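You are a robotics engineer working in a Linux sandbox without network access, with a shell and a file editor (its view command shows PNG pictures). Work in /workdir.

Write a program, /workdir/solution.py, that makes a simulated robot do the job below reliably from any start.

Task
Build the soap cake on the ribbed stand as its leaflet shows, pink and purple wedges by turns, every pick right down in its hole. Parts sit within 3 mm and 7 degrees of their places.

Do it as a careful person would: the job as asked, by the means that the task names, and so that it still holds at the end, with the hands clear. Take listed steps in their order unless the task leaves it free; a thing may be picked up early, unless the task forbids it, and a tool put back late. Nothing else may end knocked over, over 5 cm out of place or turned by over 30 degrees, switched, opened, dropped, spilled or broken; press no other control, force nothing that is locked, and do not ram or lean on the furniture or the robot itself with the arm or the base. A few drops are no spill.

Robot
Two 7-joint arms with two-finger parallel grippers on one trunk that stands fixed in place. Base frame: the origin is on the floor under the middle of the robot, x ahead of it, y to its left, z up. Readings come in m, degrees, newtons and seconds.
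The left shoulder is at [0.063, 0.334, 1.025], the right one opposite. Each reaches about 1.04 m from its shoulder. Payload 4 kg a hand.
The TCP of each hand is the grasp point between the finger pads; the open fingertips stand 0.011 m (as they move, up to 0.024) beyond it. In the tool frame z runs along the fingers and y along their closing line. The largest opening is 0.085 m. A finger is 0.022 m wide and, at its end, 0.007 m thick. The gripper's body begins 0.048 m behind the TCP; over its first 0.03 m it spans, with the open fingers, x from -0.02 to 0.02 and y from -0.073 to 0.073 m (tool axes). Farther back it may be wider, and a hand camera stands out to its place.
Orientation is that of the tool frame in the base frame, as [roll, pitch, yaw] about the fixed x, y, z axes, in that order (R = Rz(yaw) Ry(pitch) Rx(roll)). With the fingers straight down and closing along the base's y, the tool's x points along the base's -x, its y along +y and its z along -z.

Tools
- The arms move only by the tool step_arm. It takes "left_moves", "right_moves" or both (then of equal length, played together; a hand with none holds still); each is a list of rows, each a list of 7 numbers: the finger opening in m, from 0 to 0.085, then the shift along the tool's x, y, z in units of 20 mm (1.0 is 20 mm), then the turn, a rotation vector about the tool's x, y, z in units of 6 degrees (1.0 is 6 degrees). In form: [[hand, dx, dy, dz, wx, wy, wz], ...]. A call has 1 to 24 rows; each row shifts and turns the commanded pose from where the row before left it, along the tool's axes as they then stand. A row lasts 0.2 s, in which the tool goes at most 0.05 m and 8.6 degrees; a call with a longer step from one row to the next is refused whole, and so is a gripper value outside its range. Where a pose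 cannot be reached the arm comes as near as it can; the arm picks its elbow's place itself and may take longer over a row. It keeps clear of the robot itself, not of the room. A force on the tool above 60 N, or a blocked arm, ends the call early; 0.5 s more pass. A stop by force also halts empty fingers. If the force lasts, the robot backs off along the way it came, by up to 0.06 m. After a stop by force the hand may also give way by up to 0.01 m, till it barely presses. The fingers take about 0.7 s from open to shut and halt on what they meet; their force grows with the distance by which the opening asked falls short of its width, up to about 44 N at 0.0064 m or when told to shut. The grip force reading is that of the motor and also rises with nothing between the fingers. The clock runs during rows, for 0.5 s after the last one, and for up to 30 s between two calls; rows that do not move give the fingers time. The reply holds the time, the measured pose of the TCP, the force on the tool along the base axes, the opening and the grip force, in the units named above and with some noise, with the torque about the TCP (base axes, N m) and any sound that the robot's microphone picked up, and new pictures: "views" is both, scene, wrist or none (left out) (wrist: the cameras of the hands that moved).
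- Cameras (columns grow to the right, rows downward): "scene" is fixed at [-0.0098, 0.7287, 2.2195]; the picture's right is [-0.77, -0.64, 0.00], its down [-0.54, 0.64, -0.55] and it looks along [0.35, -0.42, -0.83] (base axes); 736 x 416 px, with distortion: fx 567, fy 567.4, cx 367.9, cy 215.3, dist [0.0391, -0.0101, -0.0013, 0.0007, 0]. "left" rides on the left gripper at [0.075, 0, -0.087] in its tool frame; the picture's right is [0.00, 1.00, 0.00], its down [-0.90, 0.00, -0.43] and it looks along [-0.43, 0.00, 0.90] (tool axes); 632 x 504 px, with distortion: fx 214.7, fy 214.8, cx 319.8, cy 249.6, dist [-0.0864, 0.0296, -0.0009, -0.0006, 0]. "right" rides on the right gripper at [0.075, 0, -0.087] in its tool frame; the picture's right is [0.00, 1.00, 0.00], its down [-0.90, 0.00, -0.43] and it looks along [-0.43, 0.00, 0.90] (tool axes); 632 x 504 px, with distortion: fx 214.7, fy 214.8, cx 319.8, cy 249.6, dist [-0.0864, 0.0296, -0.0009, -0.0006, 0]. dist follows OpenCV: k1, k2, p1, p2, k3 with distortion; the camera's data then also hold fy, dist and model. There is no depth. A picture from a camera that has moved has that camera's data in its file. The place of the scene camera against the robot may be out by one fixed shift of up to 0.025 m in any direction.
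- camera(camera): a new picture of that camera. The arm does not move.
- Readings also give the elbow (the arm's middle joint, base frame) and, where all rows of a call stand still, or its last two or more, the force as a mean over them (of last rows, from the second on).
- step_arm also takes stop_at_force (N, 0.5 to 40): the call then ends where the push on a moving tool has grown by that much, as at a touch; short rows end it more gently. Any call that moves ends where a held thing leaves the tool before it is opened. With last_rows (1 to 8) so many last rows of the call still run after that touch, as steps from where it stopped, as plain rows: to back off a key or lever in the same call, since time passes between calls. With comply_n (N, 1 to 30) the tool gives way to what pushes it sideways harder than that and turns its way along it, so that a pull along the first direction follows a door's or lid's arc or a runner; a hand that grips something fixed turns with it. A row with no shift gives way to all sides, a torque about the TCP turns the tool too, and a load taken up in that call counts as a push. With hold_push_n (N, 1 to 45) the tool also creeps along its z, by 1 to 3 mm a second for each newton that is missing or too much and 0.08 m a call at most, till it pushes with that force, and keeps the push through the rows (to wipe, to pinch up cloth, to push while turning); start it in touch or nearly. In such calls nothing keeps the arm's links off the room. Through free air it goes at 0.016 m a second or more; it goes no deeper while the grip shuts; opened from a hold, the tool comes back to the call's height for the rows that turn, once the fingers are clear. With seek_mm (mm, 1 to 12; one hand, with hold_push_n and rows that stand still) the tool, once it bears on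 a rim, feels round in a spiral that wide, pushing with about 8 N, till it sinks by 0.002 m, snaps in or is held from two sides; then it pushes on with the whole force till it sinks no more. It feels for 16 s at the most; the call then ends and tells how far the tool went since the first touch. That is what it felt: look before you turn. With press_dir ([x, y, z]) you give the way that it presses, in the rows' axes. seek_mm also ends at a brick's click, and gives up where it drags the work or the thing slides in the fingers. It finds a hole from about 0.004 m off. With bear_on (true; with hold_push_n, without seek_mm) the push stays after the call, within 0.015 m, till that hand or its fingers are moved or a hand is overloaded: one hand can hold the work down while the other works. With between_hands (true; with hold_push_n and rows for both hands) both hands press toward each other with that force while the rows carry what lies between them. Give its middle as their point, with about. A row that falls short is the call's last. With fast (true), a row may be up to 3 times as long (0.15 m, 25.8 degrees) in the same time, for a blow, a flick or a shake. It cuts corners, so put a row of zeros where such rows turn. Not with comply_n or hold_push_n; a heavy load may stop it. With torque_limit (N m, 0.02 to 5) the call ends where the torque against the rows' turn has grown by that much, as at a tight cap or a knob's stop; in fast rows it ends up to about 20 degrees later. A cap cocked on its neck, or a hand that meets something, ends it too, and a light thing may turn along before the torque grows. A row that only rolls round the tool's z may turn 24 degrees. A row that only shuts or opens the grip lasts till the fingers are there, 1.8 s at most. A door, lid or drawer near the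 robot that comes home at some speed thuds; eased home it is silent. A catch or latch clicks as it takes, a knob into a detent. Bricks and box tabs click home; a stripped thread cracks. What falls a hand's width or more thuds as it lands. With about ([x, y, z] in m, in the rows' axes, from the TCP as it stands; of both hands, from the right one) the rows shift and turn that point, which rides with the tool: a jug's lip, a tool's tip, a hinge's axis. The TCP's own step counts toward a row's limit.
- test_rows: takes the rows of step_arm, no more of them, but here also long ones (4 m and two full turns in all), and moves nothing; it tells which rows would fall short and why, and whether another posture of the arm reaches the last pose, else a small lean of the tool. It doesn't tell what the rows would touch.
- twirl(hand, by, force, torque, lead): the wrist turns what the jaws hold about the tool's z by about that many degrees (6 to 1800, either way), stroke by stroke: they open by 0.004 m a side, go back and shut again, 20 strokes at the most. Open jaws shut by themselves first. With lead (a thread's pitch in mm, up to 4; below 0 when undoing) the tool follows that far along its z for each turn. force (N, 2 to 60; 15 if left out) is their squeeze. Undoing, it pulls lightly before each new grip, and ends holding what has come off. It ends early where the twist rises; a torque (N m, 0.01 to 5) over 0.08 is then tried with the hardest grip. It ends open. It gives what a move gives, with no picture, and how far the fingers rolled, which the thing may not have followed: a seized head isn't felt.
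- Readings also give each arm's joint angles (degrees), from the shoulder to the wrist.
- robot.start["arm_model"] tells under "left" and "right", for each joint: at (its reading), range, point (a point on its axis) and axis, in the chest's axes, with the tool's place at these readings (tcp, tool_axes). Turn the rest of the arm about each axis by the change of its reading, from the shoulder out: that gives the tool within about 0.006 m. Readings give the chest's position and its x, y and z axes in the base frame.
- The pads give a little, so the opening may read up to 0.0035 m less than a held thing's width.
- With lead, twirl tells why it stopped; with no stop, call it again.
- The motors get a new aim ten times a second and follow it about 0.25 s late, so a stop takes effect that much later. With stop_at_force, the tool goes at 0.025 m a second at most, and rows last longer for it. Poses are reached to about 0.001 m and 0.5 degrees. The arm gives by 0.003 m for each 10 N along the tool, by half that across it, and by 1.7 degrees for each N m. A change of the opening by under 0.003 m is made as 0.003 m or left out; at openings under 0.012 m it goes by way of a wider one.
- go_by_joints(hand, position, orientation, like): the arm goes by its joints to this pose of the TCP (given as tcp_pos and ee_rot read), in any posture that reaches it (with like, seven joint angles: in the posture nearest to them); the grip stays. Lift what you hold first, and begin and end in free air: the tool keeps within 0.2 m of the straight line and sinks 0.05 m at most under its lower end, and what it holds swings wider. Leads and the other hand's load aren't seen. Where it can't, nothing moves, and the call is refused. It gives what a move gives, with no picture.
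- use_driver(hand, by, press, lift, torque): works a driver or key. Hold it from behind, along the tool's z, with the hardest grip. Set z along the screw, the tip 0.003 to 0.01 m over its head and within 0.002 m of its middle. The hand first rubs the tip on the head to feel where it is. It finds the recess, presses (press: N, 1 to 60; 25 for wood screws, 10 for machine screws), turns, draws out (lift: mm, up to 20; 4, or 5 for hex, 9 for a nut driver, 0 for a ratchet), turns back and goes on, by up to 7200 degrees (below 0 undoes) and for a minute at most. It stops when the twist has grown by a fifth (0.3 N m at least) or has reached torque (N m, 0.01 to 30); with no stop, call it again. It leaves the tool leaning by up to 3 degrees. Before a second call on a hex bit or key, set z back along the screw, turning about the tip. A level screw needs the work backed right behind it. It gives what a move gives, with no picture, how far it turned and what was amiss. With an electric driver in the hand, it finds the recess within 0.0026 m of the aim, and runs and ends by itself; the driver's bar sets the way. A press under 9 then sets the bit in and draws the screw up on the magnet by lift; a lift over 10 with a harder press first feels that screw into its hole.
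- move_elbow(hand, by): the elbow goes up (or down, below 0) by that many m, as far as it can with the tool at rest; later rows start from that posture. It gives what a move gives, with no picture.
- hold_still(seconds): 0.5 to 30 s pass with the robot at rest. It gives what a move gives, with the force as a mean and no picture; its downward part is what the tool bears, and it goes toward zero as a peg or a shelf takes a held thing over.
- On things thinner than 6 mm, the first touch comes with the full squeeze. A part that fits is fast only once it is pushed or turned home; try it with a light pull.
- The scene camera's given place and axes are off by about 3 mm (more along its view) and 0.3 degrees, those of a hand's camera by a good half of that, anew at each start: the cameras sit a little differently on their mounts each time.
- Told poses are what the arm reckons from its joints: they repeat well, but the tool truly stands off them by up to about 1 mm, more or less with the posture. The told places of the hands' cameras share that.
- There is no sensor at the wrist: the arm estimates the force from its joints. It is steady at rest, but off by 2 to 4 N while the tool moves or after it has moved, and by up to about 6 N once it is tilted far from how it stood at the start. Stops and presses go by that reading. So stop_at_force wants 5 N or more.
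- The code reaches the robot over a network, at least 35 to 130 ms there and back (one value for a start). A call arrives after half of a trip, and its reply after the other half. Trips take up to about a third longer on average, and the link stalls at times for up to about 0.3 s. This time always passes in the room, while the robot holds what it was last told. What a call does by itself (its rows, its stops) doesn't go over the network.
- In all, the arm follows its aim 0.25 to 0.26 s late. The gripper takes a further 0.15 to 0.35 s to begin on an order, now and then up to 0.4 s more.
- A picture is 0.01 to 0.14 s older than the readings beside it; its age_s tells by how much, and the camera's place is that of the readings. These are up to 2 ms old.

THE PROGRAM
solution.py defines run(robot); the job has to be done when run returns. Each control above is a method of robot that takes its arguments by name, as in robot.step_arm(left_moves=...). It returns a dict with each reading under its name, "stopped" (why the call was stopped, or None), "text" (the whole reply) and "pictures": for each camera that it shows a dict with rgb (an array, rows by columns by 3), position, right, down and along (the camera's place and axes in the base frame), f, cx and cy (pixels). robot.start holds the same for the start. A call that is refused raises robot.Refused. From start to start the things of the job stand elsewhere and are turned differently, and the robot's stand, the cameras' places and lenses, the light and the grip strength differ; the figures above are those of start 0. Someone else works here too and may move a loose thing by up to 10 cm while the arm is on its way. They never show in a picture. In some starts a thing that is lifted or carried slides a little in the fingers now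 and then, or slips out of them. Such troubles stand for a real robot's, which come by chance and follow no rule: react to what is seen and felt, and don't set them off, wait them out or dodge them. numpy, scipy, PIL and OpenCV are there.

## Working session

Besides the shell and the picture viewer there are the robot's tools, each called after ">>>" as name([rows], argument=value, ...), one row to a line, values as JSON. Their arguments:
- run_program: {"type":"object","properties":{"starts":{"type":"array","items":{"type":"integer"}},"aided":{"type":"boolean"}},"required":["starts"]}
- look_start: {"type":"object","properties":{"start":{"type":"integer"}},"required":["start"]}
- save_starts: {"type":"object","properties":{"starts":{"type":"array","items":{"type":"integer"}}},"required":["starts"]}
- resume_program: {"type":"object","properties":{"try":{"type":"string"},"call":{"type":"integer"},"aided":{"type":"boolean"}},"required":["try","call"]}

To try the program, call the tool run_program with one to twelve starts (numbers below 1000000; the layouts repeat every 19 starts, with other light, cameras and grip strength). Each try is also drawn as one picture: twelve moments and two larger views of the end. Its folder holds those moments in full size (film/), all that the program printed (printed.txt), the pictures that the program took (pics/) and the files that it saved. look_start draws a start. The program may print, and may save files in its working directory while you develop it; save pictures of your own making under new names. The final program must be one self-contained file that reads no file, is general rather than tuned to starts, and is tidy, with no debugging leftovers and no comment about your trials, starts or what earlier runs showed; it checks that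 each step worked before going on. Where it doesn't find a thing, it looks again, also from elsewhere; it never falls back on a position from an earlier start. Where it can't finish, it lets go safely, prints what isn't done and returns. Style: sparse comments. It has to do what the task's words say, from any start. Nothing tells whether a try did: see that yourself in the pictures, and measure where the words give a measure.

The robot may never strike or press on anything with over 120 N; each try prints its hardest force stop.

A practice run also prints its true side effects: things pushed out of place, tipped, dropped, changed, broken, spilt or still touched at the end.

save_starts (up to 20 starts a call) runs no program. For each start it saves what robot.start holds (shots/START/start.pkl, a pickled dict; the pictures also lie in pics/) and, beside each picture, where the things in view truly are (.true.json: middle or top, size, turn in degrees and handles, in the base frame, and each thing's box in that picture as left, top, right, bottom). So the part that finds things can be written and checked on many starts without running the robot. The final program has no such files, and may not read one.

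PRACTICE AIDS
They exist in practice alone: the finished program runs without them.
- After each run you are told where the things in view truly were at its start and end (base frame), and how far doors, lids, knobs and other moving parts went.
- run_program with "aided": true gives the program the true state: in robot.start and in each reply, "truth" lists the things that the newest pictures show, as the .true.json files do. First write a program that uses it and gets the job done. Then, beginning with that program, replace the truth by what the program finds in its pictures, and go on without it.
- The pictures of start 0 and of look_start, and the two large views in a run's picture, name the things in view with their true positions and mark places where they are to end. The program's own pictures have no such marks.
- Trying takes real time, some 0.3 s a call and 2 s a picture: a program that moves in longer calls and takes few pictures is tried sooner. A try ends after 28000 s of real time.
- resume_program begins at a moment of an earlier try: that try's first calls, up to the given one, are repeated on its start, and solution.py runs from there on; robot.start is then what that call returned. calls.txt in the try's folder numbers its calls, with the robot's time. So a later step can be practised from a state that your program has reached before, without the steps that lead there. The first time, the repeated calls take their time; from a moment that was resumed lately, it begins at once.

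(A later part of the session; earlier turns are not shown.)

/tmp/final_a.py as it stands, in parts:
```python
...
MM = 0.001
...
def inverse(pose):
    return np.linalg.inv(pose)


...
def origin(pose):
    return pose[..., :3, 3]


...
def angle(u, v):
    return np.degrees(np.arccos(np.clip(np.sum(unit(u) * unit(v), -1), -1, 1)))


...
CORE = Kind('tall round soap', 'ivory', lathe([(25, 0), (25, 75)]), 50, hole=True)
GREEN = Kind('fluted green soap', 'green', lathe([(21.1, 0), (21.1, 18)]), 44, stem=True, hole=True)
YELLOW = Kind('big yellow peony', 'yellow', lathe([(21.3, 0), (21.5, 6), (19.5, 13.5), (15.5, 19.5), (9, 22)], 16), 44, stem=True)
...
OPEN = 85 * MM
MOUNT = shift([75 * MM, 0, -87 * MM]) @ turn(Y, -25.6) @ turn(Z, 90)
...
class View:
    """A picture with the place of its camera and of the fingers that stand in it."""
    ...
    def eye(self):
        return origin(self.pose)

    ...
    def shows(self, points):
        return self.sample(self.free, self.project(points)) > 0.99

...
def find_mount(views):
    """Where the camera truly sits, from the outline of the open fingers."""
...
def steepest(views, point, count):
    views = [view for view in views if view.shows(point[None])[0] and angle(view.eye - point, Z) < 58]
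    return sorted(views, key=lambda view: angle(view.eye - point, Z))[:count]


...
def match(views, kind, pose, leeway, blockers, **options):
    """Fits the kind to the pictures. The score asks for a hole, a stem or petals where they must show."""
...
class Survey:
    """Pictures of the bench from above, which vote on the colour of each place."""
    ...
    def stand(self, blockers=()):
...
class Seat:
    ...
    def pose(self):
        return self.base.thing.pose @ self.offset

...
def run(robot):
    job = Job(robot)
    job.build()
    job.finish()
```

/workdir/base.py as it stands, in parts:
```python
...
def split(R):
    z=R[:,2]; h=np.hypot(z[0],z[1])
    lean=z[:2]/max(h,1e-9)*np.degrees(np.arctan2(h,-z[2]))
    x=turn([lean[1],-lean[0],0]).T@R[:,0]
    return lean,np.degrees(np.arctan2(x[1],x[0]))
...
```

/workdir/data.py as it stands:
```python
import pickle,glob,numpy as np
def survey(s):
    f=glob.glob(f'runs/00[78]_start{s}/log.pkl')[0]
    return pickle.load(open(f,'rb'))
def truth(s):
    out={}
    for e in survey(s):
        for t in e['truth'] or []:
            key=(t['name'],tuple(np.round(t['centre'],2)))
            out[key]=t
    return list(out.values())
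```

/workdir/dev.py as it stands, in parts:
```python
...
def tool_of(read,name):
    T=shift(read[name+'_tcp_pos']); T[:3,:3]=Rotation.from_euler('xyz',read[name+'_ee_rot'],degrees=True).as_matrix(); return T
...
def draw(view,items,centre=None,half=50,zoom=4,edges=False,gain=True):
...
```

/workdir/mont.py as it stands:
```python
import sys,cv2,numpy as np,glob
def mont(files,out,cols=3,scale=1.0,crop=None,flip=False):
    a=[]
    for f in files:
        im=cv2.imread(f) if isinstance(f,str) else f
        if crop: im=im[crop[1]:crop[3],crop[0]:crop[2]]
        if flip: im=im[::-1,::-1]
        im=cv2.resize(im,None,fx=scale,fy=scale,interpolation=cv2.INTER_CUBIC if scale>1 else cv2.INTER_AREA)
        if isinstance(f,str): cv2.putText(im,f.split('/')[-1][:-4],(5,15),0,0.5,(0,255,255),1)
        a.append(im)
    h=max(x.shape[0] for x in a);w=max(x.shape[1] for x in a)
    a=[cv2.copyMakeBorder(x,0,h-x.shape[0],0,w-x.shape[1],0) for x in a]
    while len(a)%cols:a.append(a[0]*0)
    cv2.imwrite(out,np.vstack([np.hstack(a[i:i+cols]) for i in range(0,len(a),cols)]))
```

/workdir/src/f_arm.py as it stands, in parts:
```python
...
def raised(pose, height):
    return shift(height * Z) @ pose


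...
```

>>> run_program(starts=[40,41,42,43,44,45,46,47,48,49])

```text
start 40: the program ran to its end; ended at 1309 s after 708 calls; force stops 0; side effects: none; picture: runs/016_start40/film.png
truly, at the start (base frame, m): pink soap wedge middle [0.572, -0.004, 0.762], turned 5.0 degrees; cream soap peony middle [0.876, -0.021, 0.755], turned -130.0 degrees; pink soap wedge middle [0.601, 0.072, 0.762], turned 178.0 degrees; cream soap peony middle [0.671, 0.119, 0.761], turned -21.0 degrees; pink soap wedge middle [0.597, 0.147, 0.762], turned 3.0 degrees; cream soap peony middle [0.673, 0.269, 0.755], turned 56.0 degrees; pink soap wedge middle [0.593, 0.223, 0.762], turned 178.0 degrees; cream soap peony middle [0.873, 0.206, 0.755], turned 7.0 degrees; purple soap wedge middle [0.586, -0.157, 0.762], turned 0.0 degrees; red soap peony middle [0.688, -0.25, 0.761], turned -90.0 degrees; purple soap wedge middle [0.601, -0.242, 0.762], turned 178.0 degrees; red soap peony middle [0.552, -0.31, 0.755], turned 126.0 degrees; purple soap wedge middle [0.581, -0.381, 0.762], turned 2.0 degrees; red soap peony middle [0.836, -0.213, 0.755], turned -132.0 degrees; purple soap wedge middle [0.57, -0.502, 0.762], turned 3.0 degrees; red soap peony middle [0.791, -0.344, 0.753], turned 85.0 degrees
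truly, at the end (base frame, m): pink soap wedge middle [0.741, -0.14, 0.792], turned -90.0 degrees; cream soap peony middle [0.683, -0.085, 0.818], turned -59.0 degrees; pink soap wedge middle [0.685, -0.084, 0.792], turned -180.0 degrees; cream soap peony middle [0.741, -0.141, 0.818], turned -69.0 degrees; pink soap wedge middle [0.797, -0.084, 0.792], turned 0.0 degrees; cream soap peony middle [0.799, -0.084, 0.818], turned 14.0 degrees; pink soap wedge middle [0.741, -0.03, 0.792], turned 90.0 degrees; cream soap peony middle [0.742, -0.027, 0.818], turned 22.0 degrees; purple soap wedge middle [0.781, -0.045, 0.792], turned 45.0 degrees; red soap peony middle [0.701, -0.124, 0.818], turned -10.0 degrees; purple soap wedge middle [0.702, -0.123, 0.792], turned -135.0 degrees; purple soap wedge middle [0.78, -0.123, 0.792], turned -46.0 degrees; red soap peony middle [0.781, -0.125, 0.818], turned -133.0 degrees; purple soap wedge middle [0.702, -0.046, 0.792], turned 135.0 degrees; tall round soap middle [0.741, -0.084, 0.807], turned -75.0 degrees; fluted green soap middle [0.741, -0.085, 0.848], turned -135.0 degrees
The cake is built.

start 41: the program ran to its end; ended at 1448 s after 752 calls; force stops 0; side effects: none; picture: runs/016_start41/film.png
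truly, at the start (base frame, m): pink soap wedge middle [0.529, 0.095, 0.762], turned 3.0 degrees; cream soap peony middle [0.716, 0.353, 0.753], turned 152.0 degrees; pink soap wedge middle [0.551, 0.172, 0.762], turned 178.0 degrees; cream soap peony middle [0.634, 0.247, 0.761], turned -20.0 degrees; pink soap wedge middle [0.547, 0.247, 0.762], turned 3.0 degrees; cream soap peony middle [0.498, 0.41, 0.755], turned 171.0 degrees; pink soap wedge middle [0.556, 0.323, 0.762], turned -179.0 degrees; cream soap peony middle [0.874, 0.244, 0.755], turned 100.0 degrees; purple soap wedge middle [0.547, -0.067, 0.762], turned -2.0 degrees; red soap peony middle [0.518, -0.421, 0.755], turned -23.0 degrees; purple soap wedge middle [0.551, -0.142, 0.762], turned 178.0 degrees; red soap peony middle [0.708, -0.296, 0.753], turned -121.0 degrees; purple soap wedge middle [0.53, -0.223, 0.762], turned 2.0 degrees; red soap peony middle [0.79, -0.119, 0.755], turned -106.0 degrees; purple soap wedge middle [0.551, -0.311, 0.762], turned 87.0 degrees; red soap peony middle [0.7, -0.19, 0.761], turned 122.0 degrees
truly, at the end (base frame, m): pink soap wedge middle [0.689, -0.041, 0.792], turned -90.0 degrees; cream soap peony middle [0.689, -0.042, 0.818], turned 54.0 degrees; pink soap wedge middle [0.635, 0.014, 0.792], turned -180.0 degrees; cream soap peony middle [0.692, 0.072, 0.818], turned 6.0 degrees; pink soap wedge middle [0.691, 0.07, 0.792], turned 90.0 degrees; cream soap peony middle [0.634, 0.015, 0.818], turned -7.0 degrees; pink soap wedge middle [0.746, 0.015, 0.792], turned 0.0 degrees; cream soap peony middle [0.748, 0.015, 0.818], turned 32.0 degrees; purple soap wedge middle [0.73, 0.053, 0.792], turned 45.0 degrees; red soap peony middle [0.65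, -0.025, 0.818], turned 103.0 degrees; purple soap wedge middle [0.652, 0.054, 0.792], turned 135.0 degrees; red soap peony middle [0.731, 0.054, 0.818], turned -42.0 degrees; purple soap wedge middle [0.729, -0.024, 0.792], turned -45.0 degrees; purple soap wedge middle [0.651, -0.023, 0.792], turned -135.0 degrees; red soap peony middle [0.651, 0.055, 0.818], turned 51.0 degrees; tall round soap middle [0.69, 0.016, 0.807], turned -89.0 degrees
the purple wedge slipped out of the left hand
the purple wedge has moved
The cake is built.

start 42: the program ran to its end; ended at 1786 s after 958 calls; force stops 0; side effects: none; picture: runs/016_start42/film.png
truly, at the start (base frame, m): pink soap wedge middle [0.597, -0.003, 0.762], turned -2.0 degrees; cream soap peony middle [0.689, 0.069, 0.761], turned -90.0 degrees; pink soap wedge middle [0.614, 0.086, 0.762], turned 173.0 degrees; cream soap peony middle [0.83, 0.215, 0.755], turned -121.0 degrees; pink soap wedge middle [0.589, 0.162, 0.762], turned -179.0 degrees; cream soap peony middle [0.661, 0.252, 0.755], turned 15.0 degrees; pink soap wedge middle [0.564, 0.254, 0.762], turned -1.0 degrees; cream soap peony middle [0.761, 0.029, 0.752], turned 6.0 degrees; purple soap wedge middle [0.583, -0.159, 0.762], turned -62.0 degrees; red soap peony middle [0.689, -0.239, 0.761], turned -90.0 degrees; purple soap wedge middle [0.592, -0.241, 0.762], turned -178.0 degrees; red soap peony middle [0.816, -0.248, 0.755], turned 50.0 degrees; purple soap wedge middle [0.599, -0.317, 0.762], turned 4.0 degrees; red soap peony middle [0.643, -0.43, 0.755], turned 69.0 degrees; purple soap wedge middle [0.555, -0.408, 0.762], turned 26.0 degrees; red soap peony middle [0.755, -0.305, 0.761], turned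 120.0 degrees
truly, at the end (base frame, m): pink soap wedge middle [0.74, -0.14, 0.792], turned -90.0 degrees; cream soap peony middle [0.799, -0.085, 0.818], turned -69.0 degrees; pink soap wedge middle [0.686, -0.085, 0.792], turned 180.0 degrees; cream soap peony middle [0.739, -0.027, 0.818], turned -122.0 degrees; pink soap wedge middle [0.739, -0.029, 0.792], turned 89.0 degrees; cream soap peony middle [0.684, -0.086, 0.818], turned 20.0 degrees; pink soap wedge middle [0.796, -0.085, 0.792], turned 1.0 degrees; cream soap peony middle [0.741, -0.142, 0.818], turned 72.0 degrees; purple soap wedge middle [0.781, -0.123, 0.792], turned -45.0 degrees; red soap peony middle [0.701, -0.124, 0.818], turned -24.0 degrees; purple soap wedge middle [0.702, -0.045, 0.792], turned 135.0 degrees; red soap peony middle [0.782, -0.125, 0.818], turned 90.0 degrees; purple soap wedge middle [0.779, -0.044, 0.792], turned 45.0 degrees; red soap peony middle [0.78, -0.043, 0.818], turned -69.0 degrees; purple soap wedge middle [0.702, -0.123, 0.792], turned -135.0 degrees; red soap peony middle [0.701, -0.044, 0.818], turned 162.0 degrees
the fingers met something on their way to the cream peony
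the cream peony has shifted in the left hand
the red peony has moved
no tall round soap is in sight
no tall round soap is in sight
no tall round soap is in sight
The cake is built.

start 43: the program ran to its end; ended at 1212 s after 660 calls; force stops 0; side effects: none; picture: runs/016_start43/film.png
truly, at the start (base frame, m): pink soap wedge middle [0.544, 0.096, 0.762], turned 5.0 degrees; cream soap peony middle [0.639, 0.169, 0.761], turned -90.0 degrees; pink soap wedge middle [0.551, 0.172, 0.762], turned 178.0 degrees; cream soap peony middle [0.639, 0.235, 0.761], turned -20.0 degrees; pink soap wedge middle [0.547, 0.247, 0.762], turned 3.0 degrees; cream soap peony middle [0.627, 0.351, 0.755], turned 116.0 degrees; pink soap wedge middle [0.541, 0.329, 0.762], turned -177.0 degrees; cream soap peony middle [0.775, 0.338, 0.755], turned -105.0 degrees; purple soap wedge middle [0.548, -0.06, 0.762], turned 179.0 degrees; red soap peony middle [0.778, -0.134, 0.755], turned -157.0 degrees; purple soap wedge middle [0.536, -0.141, 0.762], turned 110.0 degrees; red soap peony middle [0.8, -0.304, 0.755], turned -176.0 degrees; purple soap wedge middle [0.547, -0.217, 0.762], turned 3.0 degrees; red soap peony middle [0.772, -0.231, 0.755], turned -72.0 degrees; purple soap wedge middle [0.534, -0.299, 0.762], turned -171.0 degrees; red soap peony middle [0.53, -0.411, 0.755], turned 74.0 degrees
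truly, at the end (base frame, m): pink soap wedge middle [0.69, -0.039, 0.792], turned -90.0 degrees; cream soap peony middle [0.634, 0.016, 0.818], turned 119.0 degrees; pink soap wedge middle [0.69, 0.07, 0.792], turned 90.0 degrees; cream soap peony middle [0.69, 0.072, 0.818], turned -113.0 degrees; pink soap wedge middle [0.746, 0.015, 0.792], turned 0.0 degrees; cream soap peony middle [0.689, -0.041, 0.818], turned 21.0 degrees; pink soap wedge middle [0.636, 0.015, 0.792], turned -180.0 degrees; cream soap peony middle [0.749, 0.016, 0.818], turned 163.0 degrees; purple soap wedge middle [0.73, 0.054, 0.792], turned 45.0 degrees; red soap peony middle [0.731, 0.056, 0.818], turned -174.0 degrees; purple soap wedge middle [0.652, 0.053, 0.792], turned 135.0 degrees; red soap peony middle [0.731, -0.025, 0.818], turned -124.0 degrees; purple soap wedge middle [0.73, -0.024, 0.792], turned -45.0 degrees; red soap peony middle [0.65, -0.024, 0.818], turned -127.0 degrees; purple soap wedge middle [0.651, -0.023, 0.792], turned -135.0 degrees; red soap peony middle [0.651, 0.055, 0.818], turned 67.0 degrees
The cake is built.

start 44: the program ran to its end; ended at 1314 s after 723 calls; force stops 0; side effects: none; picture: runs/016_start44/film.png
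truly, at the start (base frame, m): pink soap wedge middle [0.556, 0.098, 0.762], turned -1.0 degrees; cream soap peony middle [0.792, 0.273, 0.755], turned -130.0 degrees; pink soap wedge middle [0.53, 0.181, 0.762], turned -175.0 degrees; cream soap peony middle [0.839, 0.207, 0.755], turned 115.0 degrees; pink soap wedge middle [0.558, 0.272, 0.762], turned -125.0 degrees; cream soap peony middle [0.612, 0.349, 0.755], turned 42.0 degrees; pink soap wedge middle [0.509, 0.35, 0.763], turned 85.0 degrees; cream soap peony middle [0.801, 0.39, 0.755], turned -64.0 degrees; purple soap wedge middle [0.547, -0.067, 0.762], turned -2.0 degrees; red soap peony middle [0.84, -0.204, 0.755], turned -47.0 degrees; purple soap wedge middle [0.551, -0.142, 0.762], turned 178.0 degrees; red soap peony middle [0.633, -0.185, 0.761], turned -24.0 degrees; purple soap wedge middle [0.547, -0.217, 0.762], turned 3.0 degrees; red soap peony middle [0.513, -0.401, 0.755], turned 8.0 degrees; purple soap wedge middle [0.551, -0.292, 0.762], turned -179.0 degrees; red soap peony middle [0.801, -0.129, 0.755], turned 33.0 degrees
truly, at the end (base frame, m): pink soap wedge middle [0.69, -0.041, 0.792], turned -90.0 degrees; pink soap wedge middle [0.635, 0.014, 0.792], turned 180.0 degrees; pink soap wedge middle [0.691, 0.07, 0.792], turned 90.0 degrees; purple soap wedge middle [0.73, 0.054, 0.792], turned 45.0 degrees; purple soap wedge middle [0.651, 0.054, 0.792], turned 135.0 degrees; purple soap wedge middle [0.73, -0.023, 0.792], turned -45.0 degrees; purple soap wedge middle [0.651, -0.023, 0.792], turned -135.0 degrees; short mold wall middle [0.55, -0.599, 0.76], turned -90.0 degrees; sage soap middle [0.595, 0.415, 0.75], turned 5.0 degrees; brass thumb nut middle [0.585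, -0.387, 0.747], turned 90.0 degrees; brown mailer right front ear middle [0.546, 0.585, 0.741], turned to -0.0 degrees (shut 90.0, open 0.0); brown mailer right inner wall middle [0.63, 0.514, 0.741], turned to 0.0 degrees (shut 90.0, open 0.0); brown mailer right wall top middle [0.63, 0.545, 0.741], turned to 0.0 degrees (shut 90.0, open 0.0); brass thumb nut middle [0.645, -0.387, 0.747], turned 90.0 degrees; brown mailer right outer wall middle [0.63, 0.578, 0.741], turned to -0.0 degrees (shut 90.0, open 0.0); long mold wall middle [0.71, -0.502, 0.76], turned 0.0 degrees
truly, parts that move: brown mailer right front ear turns from 90 (shut) to 0 (open) degrees: -0 at the start, -0 to -0 on the way, -0 at the end; brown mailer right inner wall turns from 90 (shut) to 0 (open) degrees: 0 at the start, 0 to 0 on the way, 0 at the end; brown mailer right wall top turns from 90 (shut) to 0 (open) degrees: 0 at the start, 0 to 0 on the way, 0 at the end; brown mailer right outer wall turns from 90 (shut) to 0 (open) degrees: -0 at the start, -0 to -0 on the way, -0 at the end
the pink wedge has moved
The cake is built.

start 45: the program ran to its end; ended at 1377 s after 745 calls; force stops 0; side effects: none; picture: runs/016_start45/film.png
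truly, at the start (base frame, m): pink soap wedge middle [0.525, 0.083, 0.762], turned -5.0 degrees; cream soap peony middle [0.647, 0.129, 0.753], turned 178.0 degrees; pink soap wedge middle [0.53, 0.167, 0.762], turned 175.0 degrees; cream soap peony middle [0.826, 0.088, 0.755], turned -129.0 degrees; pink soap wedge middle [0.547, 0.247, 0.762], turned 3.0 degrees; cream soap peony middle [0.743, 0.327, 0.752], turned 117.0 degrees; pink soap wedge middle [0.556, 0.341, 0.762], turned -178.0 degrees; cream soap peony middle [0.63, 0.348, 0.755], turned -63.0 degrees; purple soap wedge middle [0.535, -0.066, 0.762], turned 0.0 degrees; red soap peony middle [0.73, -0.294, 0.752], turned 113.0 degrees; purple soap wedge middle [0.551, -0.142, 0.762], turned 178.0 degrees; red soap peony middle [0.531, -0.38, 0.755], turned -23.0 degrees; purple soap wedge middle [0.547, -0.217, 0.762], turned 3.0 degrees; red soap peony middle [0.631, -0.29, 0.753], turned -52.0 degrees; purple soap wedge middle [0.551, -0.292, 0.762], turned -179.0 degrees; red soap peony middle [0.754, -0.122, 0.755], turned -168.0 degrees
truly, at the end (base frame, m): pink soap wedge middle [0.691, -0.039, 0.792], turned -90.0 degrees; cream soap peony middle [0.691, -0.042, 0.818], turned -86.0 degrees; pink soap wedge middle [0.636, 0.015, 0.792], turned -180.0 degrees; cream soap peony middle [0.69, 0.072, 0.818], turned -127.0 degrees; pink soap wedge middle [0.746, 0.015, 0.792], turned 0.0 degrees; cream soap peony middle [0.748, 0.015, 0.818], turned 42.0 degrees; pink soap wedge middle [0.69, 0.07, 0.792], turned 90.0 degrees; cream soap peony middle [0.635, 0.014, 0.818], turned -63.0 degrees; purple soap wedge middle [0.73, 0.053, 0.792], turned 45.0 degrees; red soap peony middle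 [0.649, -0.024, 0.818], turned 122.0 degrees; purple soap wedge middle [0.652, 0.054, 0.792], turned 135.0 degrees; red soap peony middle [0.65, 0.055, 0.818], turned -48.0 degrees; purple soap wedge middle [0.729, -0.024, 0.792], turned -45.0 degrees; red soap peony middle [0.732, 0.055, 0.818], turned -2.0 degrees; purple soap wedge middle [0.652, -0.023, 0.792], turned -135.0 degrees; red soap peony middle [0.73, -0.026, 0.818], turned 53.0 degrees
the red peony has moved
The cake is built.

start 46: the program ran to its end; ended at 1308 s after 727 calls; force stops 0; side effects: none; picture: runs/016_start46/film.png
truly, at the start (base frame, m): pink soap wedge middle [0.557, 0.046, 0.762], turned -1.0 degrees; cream soap peony middle [0.681, 0.313, 0.755], turned -31.0 degrees; pink soap wedge middle [0.551, 0.122, 0.762], turned 178.0 degrees; cream soap peony middle [0.836, 0.18, 0.755], turned -93.0 degrees; pink soap wedge middle [0.55, 0.198, 0.762], turned -1.0 degrees; cream soap peony middle [0.805, 0.256, 0.755], turned -97.0 degrees; pink soap wedge middle [0.572, 0.278, 0.762], turned 179.0 degrees; cream soap peony middle [0.717, 0.18, 0.761], turned 117.0 degrees; purple soap wedge middle [0.551, -0.113, 0.762], turned -13.0 degrees; red soap peony middle [0.629, -0.194, 0.761], turned -93.0 degrees; purple soap wedge middle [0.551, -0.192, 0.762], turned 178.0 degrees; red soap peony middle [0.863, -0.148, 0.755], turned 128.0 degrees; purple soap wedge middle [0.543, -0.273, 0.762], turned 3.0 degrees; red soap peony middle [0.502, -0.337, 0.755], turned -98.0 degrees; purple soap wedge middle [0.514, -0.409, 0.763], turned 46.0 degrees; red soap peony middle [0.692, -0.264, 0.761], turned 117.0 degrees
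truly, at the end (base frame, m): pink soap wedge middle [0.691, -0.09, 0.792], turned -91.0 degrees; pink soap wedge middle [0.635, -0.035, 0.792], turned -180.0 degrees; cream soap peony middle [0.69, -0.091, 0.818], turned -123.0 degrees; cream soap peony middle [0.634, -0.035, 0.818], turned 8.0 degrees; red soap peony middle [0.649, -0.076, 0.818], turned 26.0 degrees; purple soap wedge middle [0.651, -0.074, 0.792], turned -135.0 degrees; purple soap wedge middle [0.729, -0.074, 0.792], turned -45.0 degrees; red soap peony middle [0.729, -0.075, 0.818], turned -147.0 degrees; tall round soap middle [0.691, -0.035, 0.807], turned -93.0 degrees; brown mailer right front ear middle [0.546, 0.535, 0.741], turned to -0.0 degrees (shut 90.0, open 0.0); brass thumb nut middle [0.585, -0.437, 0.747], turned 90.0 degrees; brown mailer right wall top middle [0.63, 0.495, 0.741], turned to 0.0 degrees (shut 90.0, open 0.0); brown mailer right inner wall middle [0.63, 0.463, 0.741], turned to 0.0 degrees (shut 90.0, open 0.0); sage soap middle [0.595, 0.365, 0.75], turned 5.0 degrees; brown mailer right outer wall middle [0.63, 0.527, 0.741], turned to -0.0 degrees (shut 90.0, open 0.0); brass thumb nut middle [0.645, -0.437, 0.747], turned 90.0 degrees
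truly, parts that move: brown mailer right front ear turns from 90 (shut) to 0 (open) degrees: -0 at the start, -0 to -0 on the way, -0 at the end; brown mailer right wall top turns from 90 (shut) to 0 (open) degrees: 0 at the start, 0 to 0 on the way, 0 at the end; brown mailer right inner wall turns from 90 (shut) to 0 (open) degrees: 0 at the start, 0 to 0 on the way, 0 at the end; brown mailer right outer wall turns from 90 (shut) to 0 (open) degrees: -0 at the start, -0 to -0 on the way, -0 at the end
The cake is built.

start 47: the program ran to its end; ended at 1215 s after 655 calls; force stops 0; side effects: none; picture: runs/016_start47/film.png
truly, at the start (base frame, m): pink soap wedge middle [0.547, 0.047, 0.762], turned -2.0 degrees; cream soap peony middle [0.641, 0.113, 0.761], turned -87.0 degrees; pink soap wedge middle [0.551, 0.122, 0.762], turned 178.0 degrees; cream soap peony middle [0.649, 0.298, 0.755], turned -64.0 degrees; pink soap wedge middle [0.547, 0.197, 0.762], turned 3.0 degrees; cream soap peony middle [0.836, 0.215, 0.755], turned 94.0 degrees; pink soap wedge middle [0.533, 0.285, 0.762], turned -173.0 degrees; cream soap peony middle [0.799, 0.142, 0.755], turned 164.0 degrees; purple soap wedge middle [0.546, -0.114, 0.762], turned 10.0 degrees; red soap peony middle [0.643, -0.194, 0.761], turned -92.0 degrees; purple soap wedge middle [0.551, -0.192, 0.762], turned 178.0 degrees; red soap peony middle [0.812, -0.155, 0.755], turned 2.0 degrees; purple soap wedge middle [0.549, -0.275, 0.762], turned 14.0 degrees; red soap peony middle [0.646, -0.366, 0.753], turned -129.0 degrees; purple soap wedge middle [0.53, -0.364, 0.762], turned -167.0 degrees; red soap peony middle [0.826, -0.324, 0.755], turned 146.0 degrees
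truly, at the end (base frame, m): pink soap wedge middle [0.69, -0.089, 0.792], turned -91.0 degrees; cream soap peony middle [0.634, -0.035, 0.818], turned -98.0 degrees; pink soap wedge middle [0.636, -0.035, 0.792], turned 180.0 degrees; cream soap peony middle [0.691, -0.092, 0.818], turned 148.0 degrees; purple soap wedge middle [0.651, 0.004, 0.792], turned 135.0 degrees; red soap peony middle [0.651, -0.075, 0.818], turned -70.0 degrees; purple soap wedge middle [0.729, -0.073, 0.792], turned -45.0 degrees; purple soap wedge middle [0.652, -0.074, 0.792], turned -135.0 degrees; red soap peony middle [0.73, -0.075, 0.818], turned -175.0 degrees; tall round soap middle [0.691, -0.034, 0.807], turned -97.0 degrees; brown mailer right front ear middle [0.546, 0.535, 0.741], turned to -0.0 degrees (shut 90.0, open 0.0); brass thumb nut middle [0.585, -0.437, 0.747], turned 90.0 degrees; brown mailer right wall top middle [0.63, 0.495, 0.741], turned to 0.0 degrees (shut 90.0, open 0.0); brown mailer right inner wall middle [0.63, 0.464, 0.741], turned to 0.0 degrees (shut 90.0, open 0.0); sage soap middle [0.595, 0.365, 0.75], turned 5.0 degrees; brown mailer right outer wall middle [0.63, 0.528, 0.741], turned to -0.0 degrees (shut 90.0, open 0.0)
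truly, parts that move: brown mailer right front ear turns from 90 (shut) to 0 (open) degrees: -0 at the start, -0 to -0 on the way, -0 at the end; brown mailer right wall top turns from 90 (shut) to 0 (open) degrees: 0 at the start, 0 to 0 on the way, 0 at the end; brown mailer right inner wall turns from 90 (shut) to 0 (open) degrees: 0 at the start, 0 to 0 on the way, 0 at the end; brown mailer right outer wall turns from 90 (shut) to 0 (open) degrees: -0 at the start, -0 to -0 on the way, -0 at the end
The cake is built.

start 48: the program ran to its end; ended at 1237 s after 698 calls; force stops 0; side effects: none; picture: runs/016_start48/film.png
truly, at the start (base frame, m): pink soap wedge middle [0.524, 0.147, 0.762], turned -180.0 degrees; cream soap peony middle [0.812, 0.311, 0.755], turned -96.0 degrees; pink soap wedge middle [0.551, 0.222, 0.762], turned 178.0 degrees; cream soap peony middle [0.639, 0.285, 0.761], turned -20.0 degrees; pink soap wedge middle [0.534, 0.299, 0.762], turned 5.0 degrees; cream soap peony middle [0.715, 0.408, 0.755], turned 136.0 degrees; pink soap wedge middle [0.504, 0.445, 0.763], turned -51.0 degrees; cream soap peony middle [0.756, 0.312, 0.755], turned -69.0 degrees; purple soap wedge middle [0.53, -0.002, 0.762], turned -8.0 degrees; red soap peony middle [0.636, -0.079, 0.761], turned -89.0 degrees; purple soap wedge middle [0.546, -0.098, 0.762], turned -180.0 degrees; red soap peony middle [0.816, -0.042, 0.755], turned -3.0 degrees; purple soap wedge middle [0.541, -0.175, 0.762], turned -100.0 degrees; red soap peony middle [0.671, -0.284, 0.755], turned -109.0 degrees; purple soap wedge middle [0.517, -0.274, 0.762], turned 154.0 degrees; red soap peony middle [0.796, -0.098, 0.755], turned 42.0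 degrees
truly, at the end (base frame, m): pink soap wedge middle [0.691, 0.12, 0.792], turned 90.0 degrees; cream soap peony middle [0.748, 0.065, 0.818], turned -157.0 degrees; pink soap wedge middle [0.691, 0.009, 0.792], turned -90.0 degrees; cream soap peony middle [0.691, 0.122, 0.818], turned -1.0 degrees; pink soap wedge middle [0.746, 0.065, 0.792], turned 1.0 degrees; cream soap peony middle [0.692, 0.008, 0.818], turned 76.0 degrees; pink soap wedge middle [0.636, 0.065, 0.792], turned -180.0 degrees; cream soap peony middle [0.635, 0.064, 0.818], turned 25.0 degrees; purple soap wedge middle [0.73, 0.104, 0.792], turned 45.0 degrees; red soap peony middle [0.731, 0.105, 0.818], turned -51.0 degrees; purple soap wedge middle [0.652, 0.104, 0.792], turned 135.0 degrees; red soap peony middle [0.65, 0.025, 0.818], turned -166.0 degrees; purple soap wedge middle [0.651, 0.026, 0.792], turned -135.0 degrees; red soap peony middle [0.65, 0.105, 0.818], turned 58.0 degrees; tall round soap middle [0.69, 0.066, 0.807], turned -130.0 degrees; fluted green soap middle [0.69, 0.067, 0.848], turned 66.0 degrees
The cake is built.

start 49: the program ran to its end; ended at 1326 s after 704 calls; force stops 0; side effects: none; picture: runs/016_start49/film.png
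truly, at the start (base frame, m): pink soap wedge middle [0.538, 0.195, 0.762], turned 98.0 degrees; cream soap peony middle [0.663, 0.456, 0.755], turned 155.0 degrees; pink soap wedge middle [0.551, 0.272, 0.762], turned 178.0 degrees; cream soap peony middle [0.639, 0.335, 0.761], turned -20.0 degrees; pink soap wedge middle [0.547, 0.347, 0.762], turned 3.0 degrees; cream soap peony middle [0.743, 0.428, 0.753], turned 37.0 degrees; pink soap wedge middle [0.556, 0.444, 0.763], turned 179.0 degrees; cream soap peony middle [0.774, 0.324, 0.755], turned 16.0 degrees; purple soap wedge middle [0.542, 0.04, 0.762], turned 6.0 degrees; red soap peony middle [0.78, -0.196, 0.755], turned -137.0 degrees; purple soap wedge middle [0.54, -0.042, 0.762], turned 179.0 degrees; red soap peony middle [0.633, -0.089, 0.761], turned -19.0 degrees; purple soap wedge middle [0.547, -0.117, 0.762], turned 3.0 degrees; red soap peony middle [0.82, -0.024, 0.755], turned 40.0 degrees; purple soap wedge middle [0.529, -0.208, 0.762], turned -171.0 degrees; red soap peony middle [0.789, -0.122, 0.755], turned 71.0 degrees
truly, at the end (base frame, m): pink soap wedge middle [0.635, 0.116, 0.792], turned 179.0 degrees; cream soap peony middle [0.633, 0.116, 0.818], turned 146.0 degrees; pink soap wedge middle [0.69, 0.171, 0.792], turned 90.0 degrees; cream soap peony middle [0.748, 0.114, 0.818], turned -48.0 degrees; pink soap wedge middle [0.746, 0.114, 0.792], turned -1.0 degrees; cream soap peony middle [0.691, 0.173, 0.818], turned 32.0 degrees; purple soap wedge middle [0.729, 0.076, 0.792], turned -46.0 degrees; red soap peony middle [0.65, 0.155, 0.818], turned -97.0 degrees; purple soap wedge middle [0.652, 0.154, 0.792], turned 134.0 degrees; purple soap wedge middle [0.73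, 0.154, 0.792], turned 45.0 degrees; red soap peony middle [0.731, 0.156, 0.818], turned 35.0 degrees; purple soap wedge middle [0.652, 0.077, 0.792], turned -136.0 degrees; red soap peony middle [0.731, 0.075, 0.818], turned 120.0 degrees; tall round soap middle [0.691, 0.115, 0.807], turned -176.0 degrees; big yellow soap peony middle [0.691, 0.116, 0.866], turned -105.0 degrees; short mold wall middle [0.55, -0.499, 0.76], turned -90.0 degrees
the purple wedge is not where it was
The cake is built.
```

View /workdir/runs/016_start42/film.png

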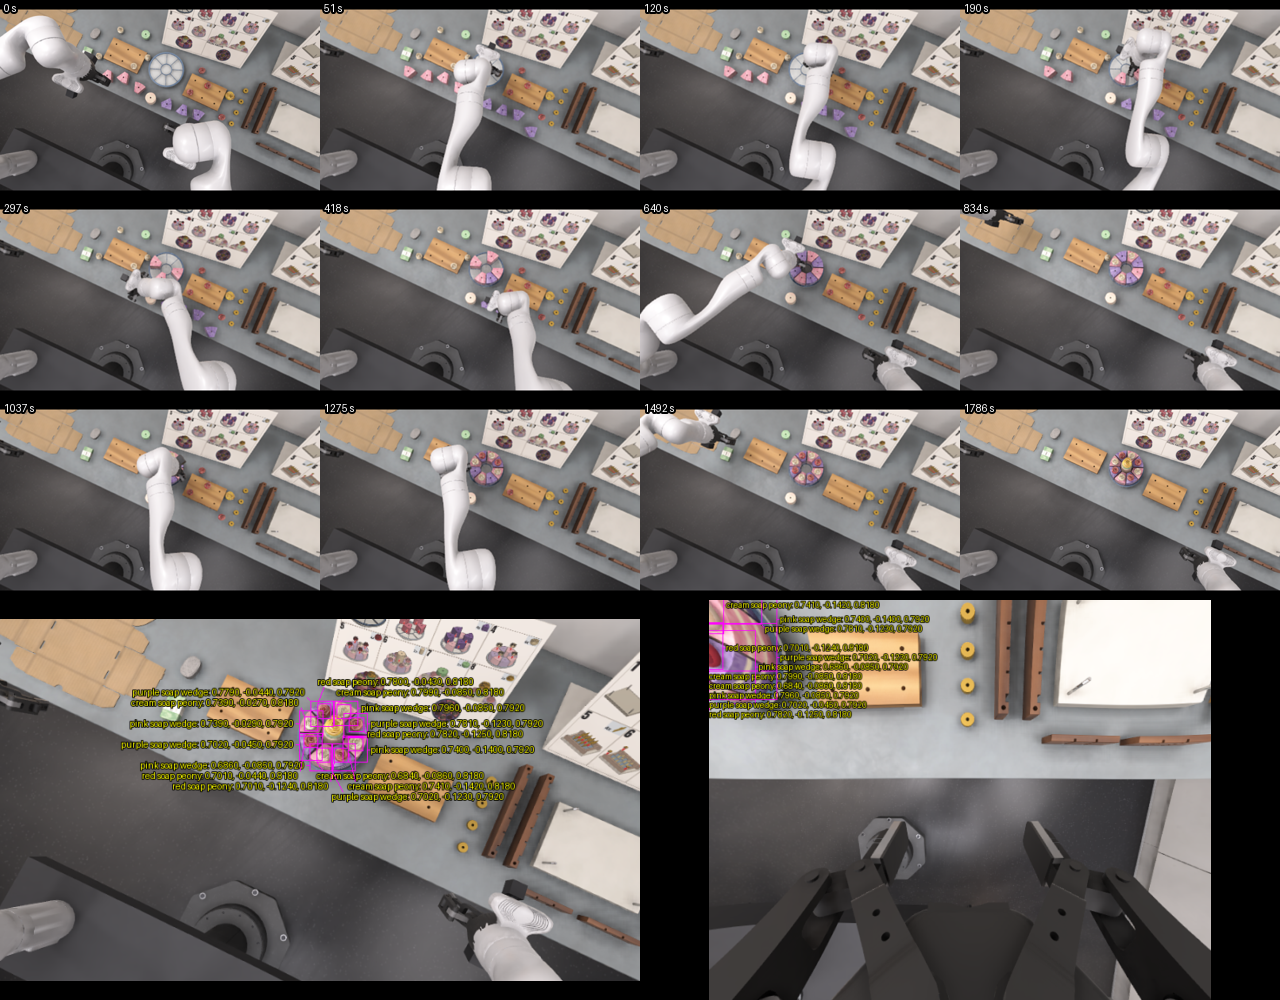

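```bash
cd /workdir && ls runs/016_start42 runs/016_start42/film; ls runs/016_start42/pics | wc -l; ls runs/016_start42/pics | tail -30; head -5 runs/016_start42/calls.txt; cat ends.py
```

```text
runs/016_start42:
calls.txt
film
film.png
pics
printed.txt
solution.py

runs/016_start42/film:
00_0s.png
01_51s.png
02_120s.png
03_190s.png
04_297s.png
05_418s.png
06_640s.png
07_834s.png
08_1037s.png
09_1275s.png
10_1492s.png
11_1786s.png
622
949_right.json
949_right.png
951_right.json
951_right.png
953_right.json
953_right.png
955_right.json
955_right.png
957_right.json
957_right.png
959_right.json
959_right.png
965_right.json
965_right.png
968_right.json
968_right.png
970_right.json
970_right.png
973_right.json
973_right.png
986_right.json
986_right.png
988_right.json
988_right.png
993_left.json
993_left.png
995_left.json
995_left.png
997_left.json
997_left.png
1 6.5 s go_by_joints
2 13.2 s go_by_joints
3 15.2 s step_arm
4 16.0 s step_arm
5 18.8 s step_arm
from dev import *
# ends.py RUN : the finished cakes as the last pictures show them, and true heights
ims=[]
for d in sorted(glob.glob(f'runs/{sys.argv[1]}*'),key=lambda d:int(d.split('start')[1])):
    L=load_log(d[5:]);S=L[-12:];c=origin([p for n,p in S[-1]['things'] if n=='stand'][0])+0.05*Z
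    P=c+np.array([[.08,0,0],[-.08,0,0],[0,.08,0],[0,-.08,0],[0,0,0],[0,0,.05]])
    V=sorted([view_of(e) for e in S],key=lambda v:-v.shows(P).sum()+np.linalg.norm(v.eye-c))
    im=cv2.resize(draw(V[0],[],c,150,2),(300,300),interpolation=cv2.INTER_AREA)
    cv2.putText(im,d.split('start')[1],(4,22),0,0.8,(0,0,255),2);ims.append(im)
    last={}
    for e in L[-30:]:
        for t in e['truth'] or []:
            if t['name'].split()[0] in('tall','fluted','big'): last[t['name'][:3]]=(np.round(np.array(t['centre'])*1000).astype(int).tolist(),t.get('tilt'))
    print(d[5:],(c*1000).round(1)[:2],last)
ims+=[0*ims[0]]*(-len(ims)%5)
cv2.imwrite('v/ends.png',np.vstack([np.hstack(ims[i:i+5]) for i in range(0,len(ims),5)]))
```

```bash
cd /workdir && cat runs/016_start42/pics/997_left.json; echo; cat dev.py; ls runs/016_start42/pics | sort -n | grep png | tail -130 | tr '\n' ' '; tail -5 runs/016_start42/calls.txt
```

```text
{"position": [0.5677, 0.077, 1.0336], "right": [0.0002, -1.0, 0.0048], "down": [-0.9836, 0.0008, 0.1807], "along": [-0.1807, -0.0047, -0.9836], "f": 214.7, "cx": 319.8, "cy": 249.6, "fy": 214.8, "dist": [-0.0864, 0.0296, -0.0009, -0.0006, 0], "model": "radial", "age_s": 0.026}
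import glob,pickle,time,sys
for f in sorted(glob.glob('/workdir/src/[a-y]_*.py')): exec(compile(open(f).read(),f,'exec'))
from data import survey,truth
from mont import mont
np.set_printoptions(precision=4,suppress=True,linewidth=170)
def tool_of(read,name):
    T=shift(read[name+'_tcp_pos']); T[:3,:3]=Rotation.from_euler('xyz',read[name+'_ee_rot'],degrees=True).as_matrix(); return T
def views_of(s,cal=True):
    out=[]
    L=survey(s)[2:]
    for name in('left','right'):
        E=[e for e in L if e['name']==name]
        V=[View(e['pic'],tool_of(e['read'],name),MOUNT,0.085) for e in E]
        tint=np.median([v.tint for v in V],0); M=find_mount(V) if cal else MOUNT
        out+=[View(e['pic'],tool_of(e['read'],name),M,0.085,tint) for e in E]
    return out
def draw(view,items,centre=None,half=50,zoom=4,edges=False,gain=True):
    im=view.rgb*(160/np.exp(view.level) if gain else 1)
    im=np.clip(im,0,255).astype(np.uint8)[:,:,::-1]
    if centre is None: o=np.zeros(2); im=cv2.resize(im,None,fx=zoom,fy=zoom,interpolation=cv2.INTER_CUBIC)
    else:
        o=view.project(centre).round()-half
        im=cv2.warpAffine(np.ascontiguousarray(im),np.array([[zoom,0,-(o[0]-.5)*zoom-.5],[0,zoom,-(o[1]-.5)*zoom-.5]]),(2*half*zoom,2*half*zoom),flags=cv2.INTER_CUBIC)
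    im=np.ascontiguousarray(im)
    for marks,pose in items:
        for solid,col in marks:
            P,uv,n=view.outline(solid,pose)
            if not len(P): continue
            for p in (uv-o+.5)*zoom-.5: cv2.circle(im,tuple(np.round(p).astype(int).tolist()),1 if zoom>1 else 0,(255,0,0),-1)
            if edges:
                d,q=view.edges(uv,n,col,3)
                for p,qq in zip((uv+n*d[:,None]-o+.5)*zoom-.5,q):
                    if qq>0.2: cv2.circle(im,tuple(np.round(p).astype(int).tolist()),1,(0,int(255*qq),255-int(255*qq)),-1)
    return im
KINDS={k.name:k for k in [*COUNTS,STAND,BOARD]}
def load_log(run):
    L=pickle.load(open(glob.glob(f'/workdir/runs/{run}/log.pkl')[0],'rb'))
    for e in L:
        e['pic']['rgb']=cv2.imdecode(e['pic']['rgb'],1)
        T=shift(e['pos']); T[:3,:3]=Rotation.from_euler('xyz',e['rot'],degrees=True).as_matrix(); e['tool']=T
    return L
def view_of(e): return View(e['pic'],e['tool'],e['mount'],min(e['opening'],OPEN),e['tint'])
634_right.png 636_right.png 639_right.png 652_right.png 654_right.png 656_right.png 658_right.png 660_right.png 665_left.png 667_left.png 669_left.png 671_left.png 673_left.png 676_left.png 680_right.png 682_right.png 684_right.png 686_right.png 688_right.png 690_right.png 692_right.png 694_right.png 696_right.png 698_right.png 704_right.png 708_right.png 710_right.png 713_right.png 721_right.png 723_right.png 725_right.png 727_right.png 729_right.png 731_right.png 735_right.png 738_right.png 741_right.png 744_right.png 752_right.png 754_right.png 756_right.png 758_right.png 760_right.png 762_right.png 765_right.png 768_right.png 770_right.png 773_right.png 782_right.png 784_right.png 789_left.png 791_left.png 793_left.png 795_left.png 797_left.png 799_left.png 803_right.png 805_right.png 807_right.png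 809_right.png 811_right.png 813_right.png 819_left.png 821_left.png 823_left.png 825_left.png 827_left.png 829_left.png 833_right.png 835_right.png 837_right.png 839_right.png 841_right.png 843_right.png 848_left.png 850_left.png 852_left.png 854_left.png 857_left.png 859_left.png 863_right.png 865_right.png 867_right.png 869_right.png 871_right.png 873_right.png 875_right.png 877_right.png 879_right.png 881_right.png 884_right.png 888_right.png 890_right.png 893_right.png 906_right.png 908_right.png 912_left.png 914_left.png 916_left.png 918_left.png 923_left.png 926_left.png 928_left.png 931_left.png 942_left.png 944_left.png 949_right.png 951_right.png 953_right.png 955_right.png 957_right.png 959_right.png 965_right.png 968_right.png 970_right.png 973_right.png 986_right.png 988_right.png 993_left.png 995_left.png 997_left.png 1000_left.png 1002_left.png 1004_left.png 1008_right.png 1010_right.png 1012_right.png 1014_right.png 1016_right.png 1018_right.png 954 1775.8 s step_arm
955 1776.6 s step_arm
956 1781.3 s step_arm
957 1784.3 s step_arm
958 1785.6 s go_by_joints
```

>>> save_starts(starts=[40,41,42,43,44,45,46,47,48,49])

```text
shots/40: start.pkl, pics/000_scene.true.json, pics/000_right.true.json, pics/000_left.true.json
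shots/41: start.pkl, pics/000_scene.true.json, pics/000_right.true.json, pics/000_left.true.json
shots/42: start.pkl, pics/000_scene.true.json, pics/000_right.true.json, pics/000_left.true.json
shots/43: start.pkl, pics/000_scene.true.json, pics/000_right.true.json, pics/000_left.true.json
shots/44: start.pkl, pics/000_scene.true.json, pics/000_right.true.json, pics/000_left.true.json
shots/45: start.pkl, pics/000_scene.true.json, pics/000_right.true.json, pics/000_left.true.json
shots/46: start.pkl, pics/000_scene.true.json, pics/000_right.true.json, pics/000_left.true.json
shots/47: start.pkl, pics/000_scene.true.json, pics/000_right.true.json, pics/000_left.true.json
shots/48: start.pkl, pics/000_scene.true.json, pics/000_right.true.json, pics/000_left.true.json
shots/49: start.pkl, pics/000_scene.true.json, pics/000_right.true.json, pics/000_left.true.json
```

```bash
cd /workdir && cat > pv.py <<'E'
from dev import *
import json,os,re
def cam_of(p):
    T=np.eye(4);T[:3,:3]=np.array([p['right'],p['down'],p['along']]).T;U,_,Vt=np.linalg.svd(T[:3,:3]);T[:3,:3]=U@Vt;T[:3,3]=p['position'];return T
def told_mounts(start):
    f=f'/workdir/shots/{start}/start.pkl'
    if not os.path.exists(f): return dict(left=MOUNT,right=MOUNT)
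    s=pickle.load(open(f,'rb'))
    return {n:inverse(tool_of(s,n))@cam_of(s['pictures'][n]) for n in('left','right')}
def pics(run):
    M=told_mounts(run.split('start')[1]);out=[]
    for f in glob.glob(f'/workdir/runs/{run}/pics/*.json'):
        m=re.match(r'(\d+)_(left|right)\.json',os.path.basename(f))
        if not m: continue
        p=json.load(open(f));out.append(dict(n=int(m[1]),name=m[2],pic=p,file=f[:-4]+'png',tool=cam_of(p)@inverse(M[m[2]])))
    return sorted(out,key=lambda e:e['n'])
def load(e):
    if 'rgb' not in e['pic']: e['pic']['rgb']=cv2.imread(e['file'])[:,:,::-1].copy()
    return e['pic']
def is_survey(e):
    t=angle(e['tool'][:3,2],-Z);z=e['tool'][2,3]
    return abs(e['tool'][1,2])<0.01 and abs(e['tool'][1,0])<0.01 and ((abs(t-15)<0.6 and abs(z-.93)<.002) or (abs(t-22)<0.6 and abs(z-.90)<.002))
def surveys(P):
    out=[];i=0
    while i+12<=len(P):
        S=P[i:i+12]
        if [e['name'] for e in S]==['left']*6+['right']*6 and sum(map(is_survey,S))>=9: out.append(S);i+=12
        else: i+=1
    return out
def calib(S):
    C={}
    for n in('left','right'):
        V=[View(load(e),e['tool'],MOUNT,OPEN) for e in S if e['name']==n]
        C[n]=(find_mount(V),np.median([v.tint for v in V],0))
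    return C
def views(S,C,opening=OPEN): return [View(load(e),e['tool'],C[e['name']][0],opening,C[e['name']][1]) for e in S]
E
cat > ends2.py <<'E'
from pv import *
# ends2.py RUN [starts]: the finished cakes from the last survey, with the measured top three
ims=[]
for d in sorted(glob.glob(f'runs/{sys.argv[1]}*'),key=lambda d:int(d.split('start')[1])):
    if sys.argv[2:] and d.split('start')[1] not in sys.argv[2:]: continue
    SS=surveys(pics(d[5:]));C=calib(SS[0]);V=views(SS[-1],C);st=Survey(V).stand();c=origin(st.pose)+0.05*Z
    P=c+np.array([[.08,0,0],[-.08,0,0],[0,.08,0],[0,-.08,0],[0,0,0],[0,0,.05]])
    V1=sorted(V,key=lambda v:-v.shows(P).sum()+np.linalg.norm(v.eye-c))
    V2=sorted(V,key=lambda v:-v.shows(P).sum()+abs(angle(v.eye-c,Z)-52)/30)
    a=cv2.resize(draw(V1[0],[],c,140,2),(320,320),interpolation=cv2.INTER_AREA)
    b=cv2.resize(draw(V2[0],[],c,100,3),(320,320),interpolation=cv2.INTER_AREA)
    cv2.putText(a,d.split('start')[1],(4,22),0,0.8,(0,0,255),2);ims.append(np.vstack([a,b]))
    out=[]
    for k,h in((CORE,0),(GREEN,75),(YELLOW,93)):
        p=raised(st.pose,h*MM);bl=[(YELLOW.body,raised(st.pose,.093))] if k is not YELLOW else []
        f=match(steepest(V,origin(p),5),k,p,(3,3,3,3,3,3),bl);out.append(f'{k.name.split()[0]} {((origin(f.pose)-origin(p))*1000).round(1)} tilt {angle(f.pose[:3,2],Z):.1f} s {f.score:.2f}')
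    print(d[5:],len(SS),'surveys',' | '.join(out))
ims+=[0*ims[0]]*(-len(ims)%5)
cv2.imwrite('v/ends.png',np.vstack([np.hstack(ims[i:i+5]) for i in range(0,len(ims),5)]))
E
export OMP_NUM_THREADS=1 OPENBLAS_NUM_THREADS=1; sleep 20; python ends2.py 016
```

```text
016_start40 2 surveys tall [ 0.5 -0.5  0.4] tilt 0.2 s 0.28 | fluted [ 0.3  0.7 -0.5] tilt 0.2 s 0.48 | big [-0.8 -0.3 -0.4] tilt 2.5 s 0.52
016_start41 4 surveys tall [-0.3  0.6 -0.2] tilt 0.3 s 0.34 | fluted [-0.6  0.1  0.5] tilt 1.2 s 0.51 | big [-0.7 -0.1  1.2] tilt 1.3 s 0.76
016_start42 8 surveys tall [ 1.2 -0.3 -0.3] tilt 1.3 s 0.29 | fluted [ 0.9  0.3 -0.1] tilt 0.1 s 0.51 | big [ 2.3 -0.1  0.2] tilt 1.2 s 0.54
016_start43 2 surveys tall [ 1.1 -0.4 -0.9] tilt 0.1 s 0.34 | fluted [ 1.4  0.5 -0.3] tilt 1.6 s 0.54 | big [ 1.1 -0.   0.1] tilt 3.4 s 0.55
016_start44 3 surveys tall [ 0.4  0.1 -1.2] tilt 0.5 s 0.33 | fluted [ 0.9 -0.4 -0.3] tilt 0.2 s 0.56 | big [ 0.8 -0.1  0. ] tilt 0.6 s 0.66
016_start45 3 surveys tall [-0.3 -0.8  0.3] tilt 0.4 s 0.26 | fluted [ 0.5 -1.   0.9] tilt 1.0 s 0.56 | big [ 0.5 -1.1  1.1] tilt 1.6 s 0.83
016_start46 2 surveys tall [ 0.1 -0.  -1. ] tilt 0.0 s 0.33 | fluted [0.5 0.1 0.5] tilt 2.2 s 0.52 | big [-0.1  0.9  0.9] tilt 3.1 s 0.63
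016_start47 2 surveys tall [ 0.6  0.5 -0.9] tilt 0.3 s 0.33 | fluted [ 0.1 -0.4 -0.1] tilt 0.7 s 0.53 | big [-0.2 -0.6  0.7] tilt 2.1 s 0.69
016_start48 2 surveys tall [ 0.2  0.3 -0.3] tilt 0.5 s 0.32 | fluted [ 0.6  1.5 -0.1] tilt 1.8 s 0.50 | big [0.3 0.7 0.4] tilt 2.2 s 0.55
016_start49 3 surveys tall [-0.5  0.   0.3] tilt 1.2 s 0.30 | fluted [ 0.9 -0.1 -0.5] tilt 2.2 s 0.47 | big [ 0.3  0.7 -0.1] tilt 4.5 s 0.60
```

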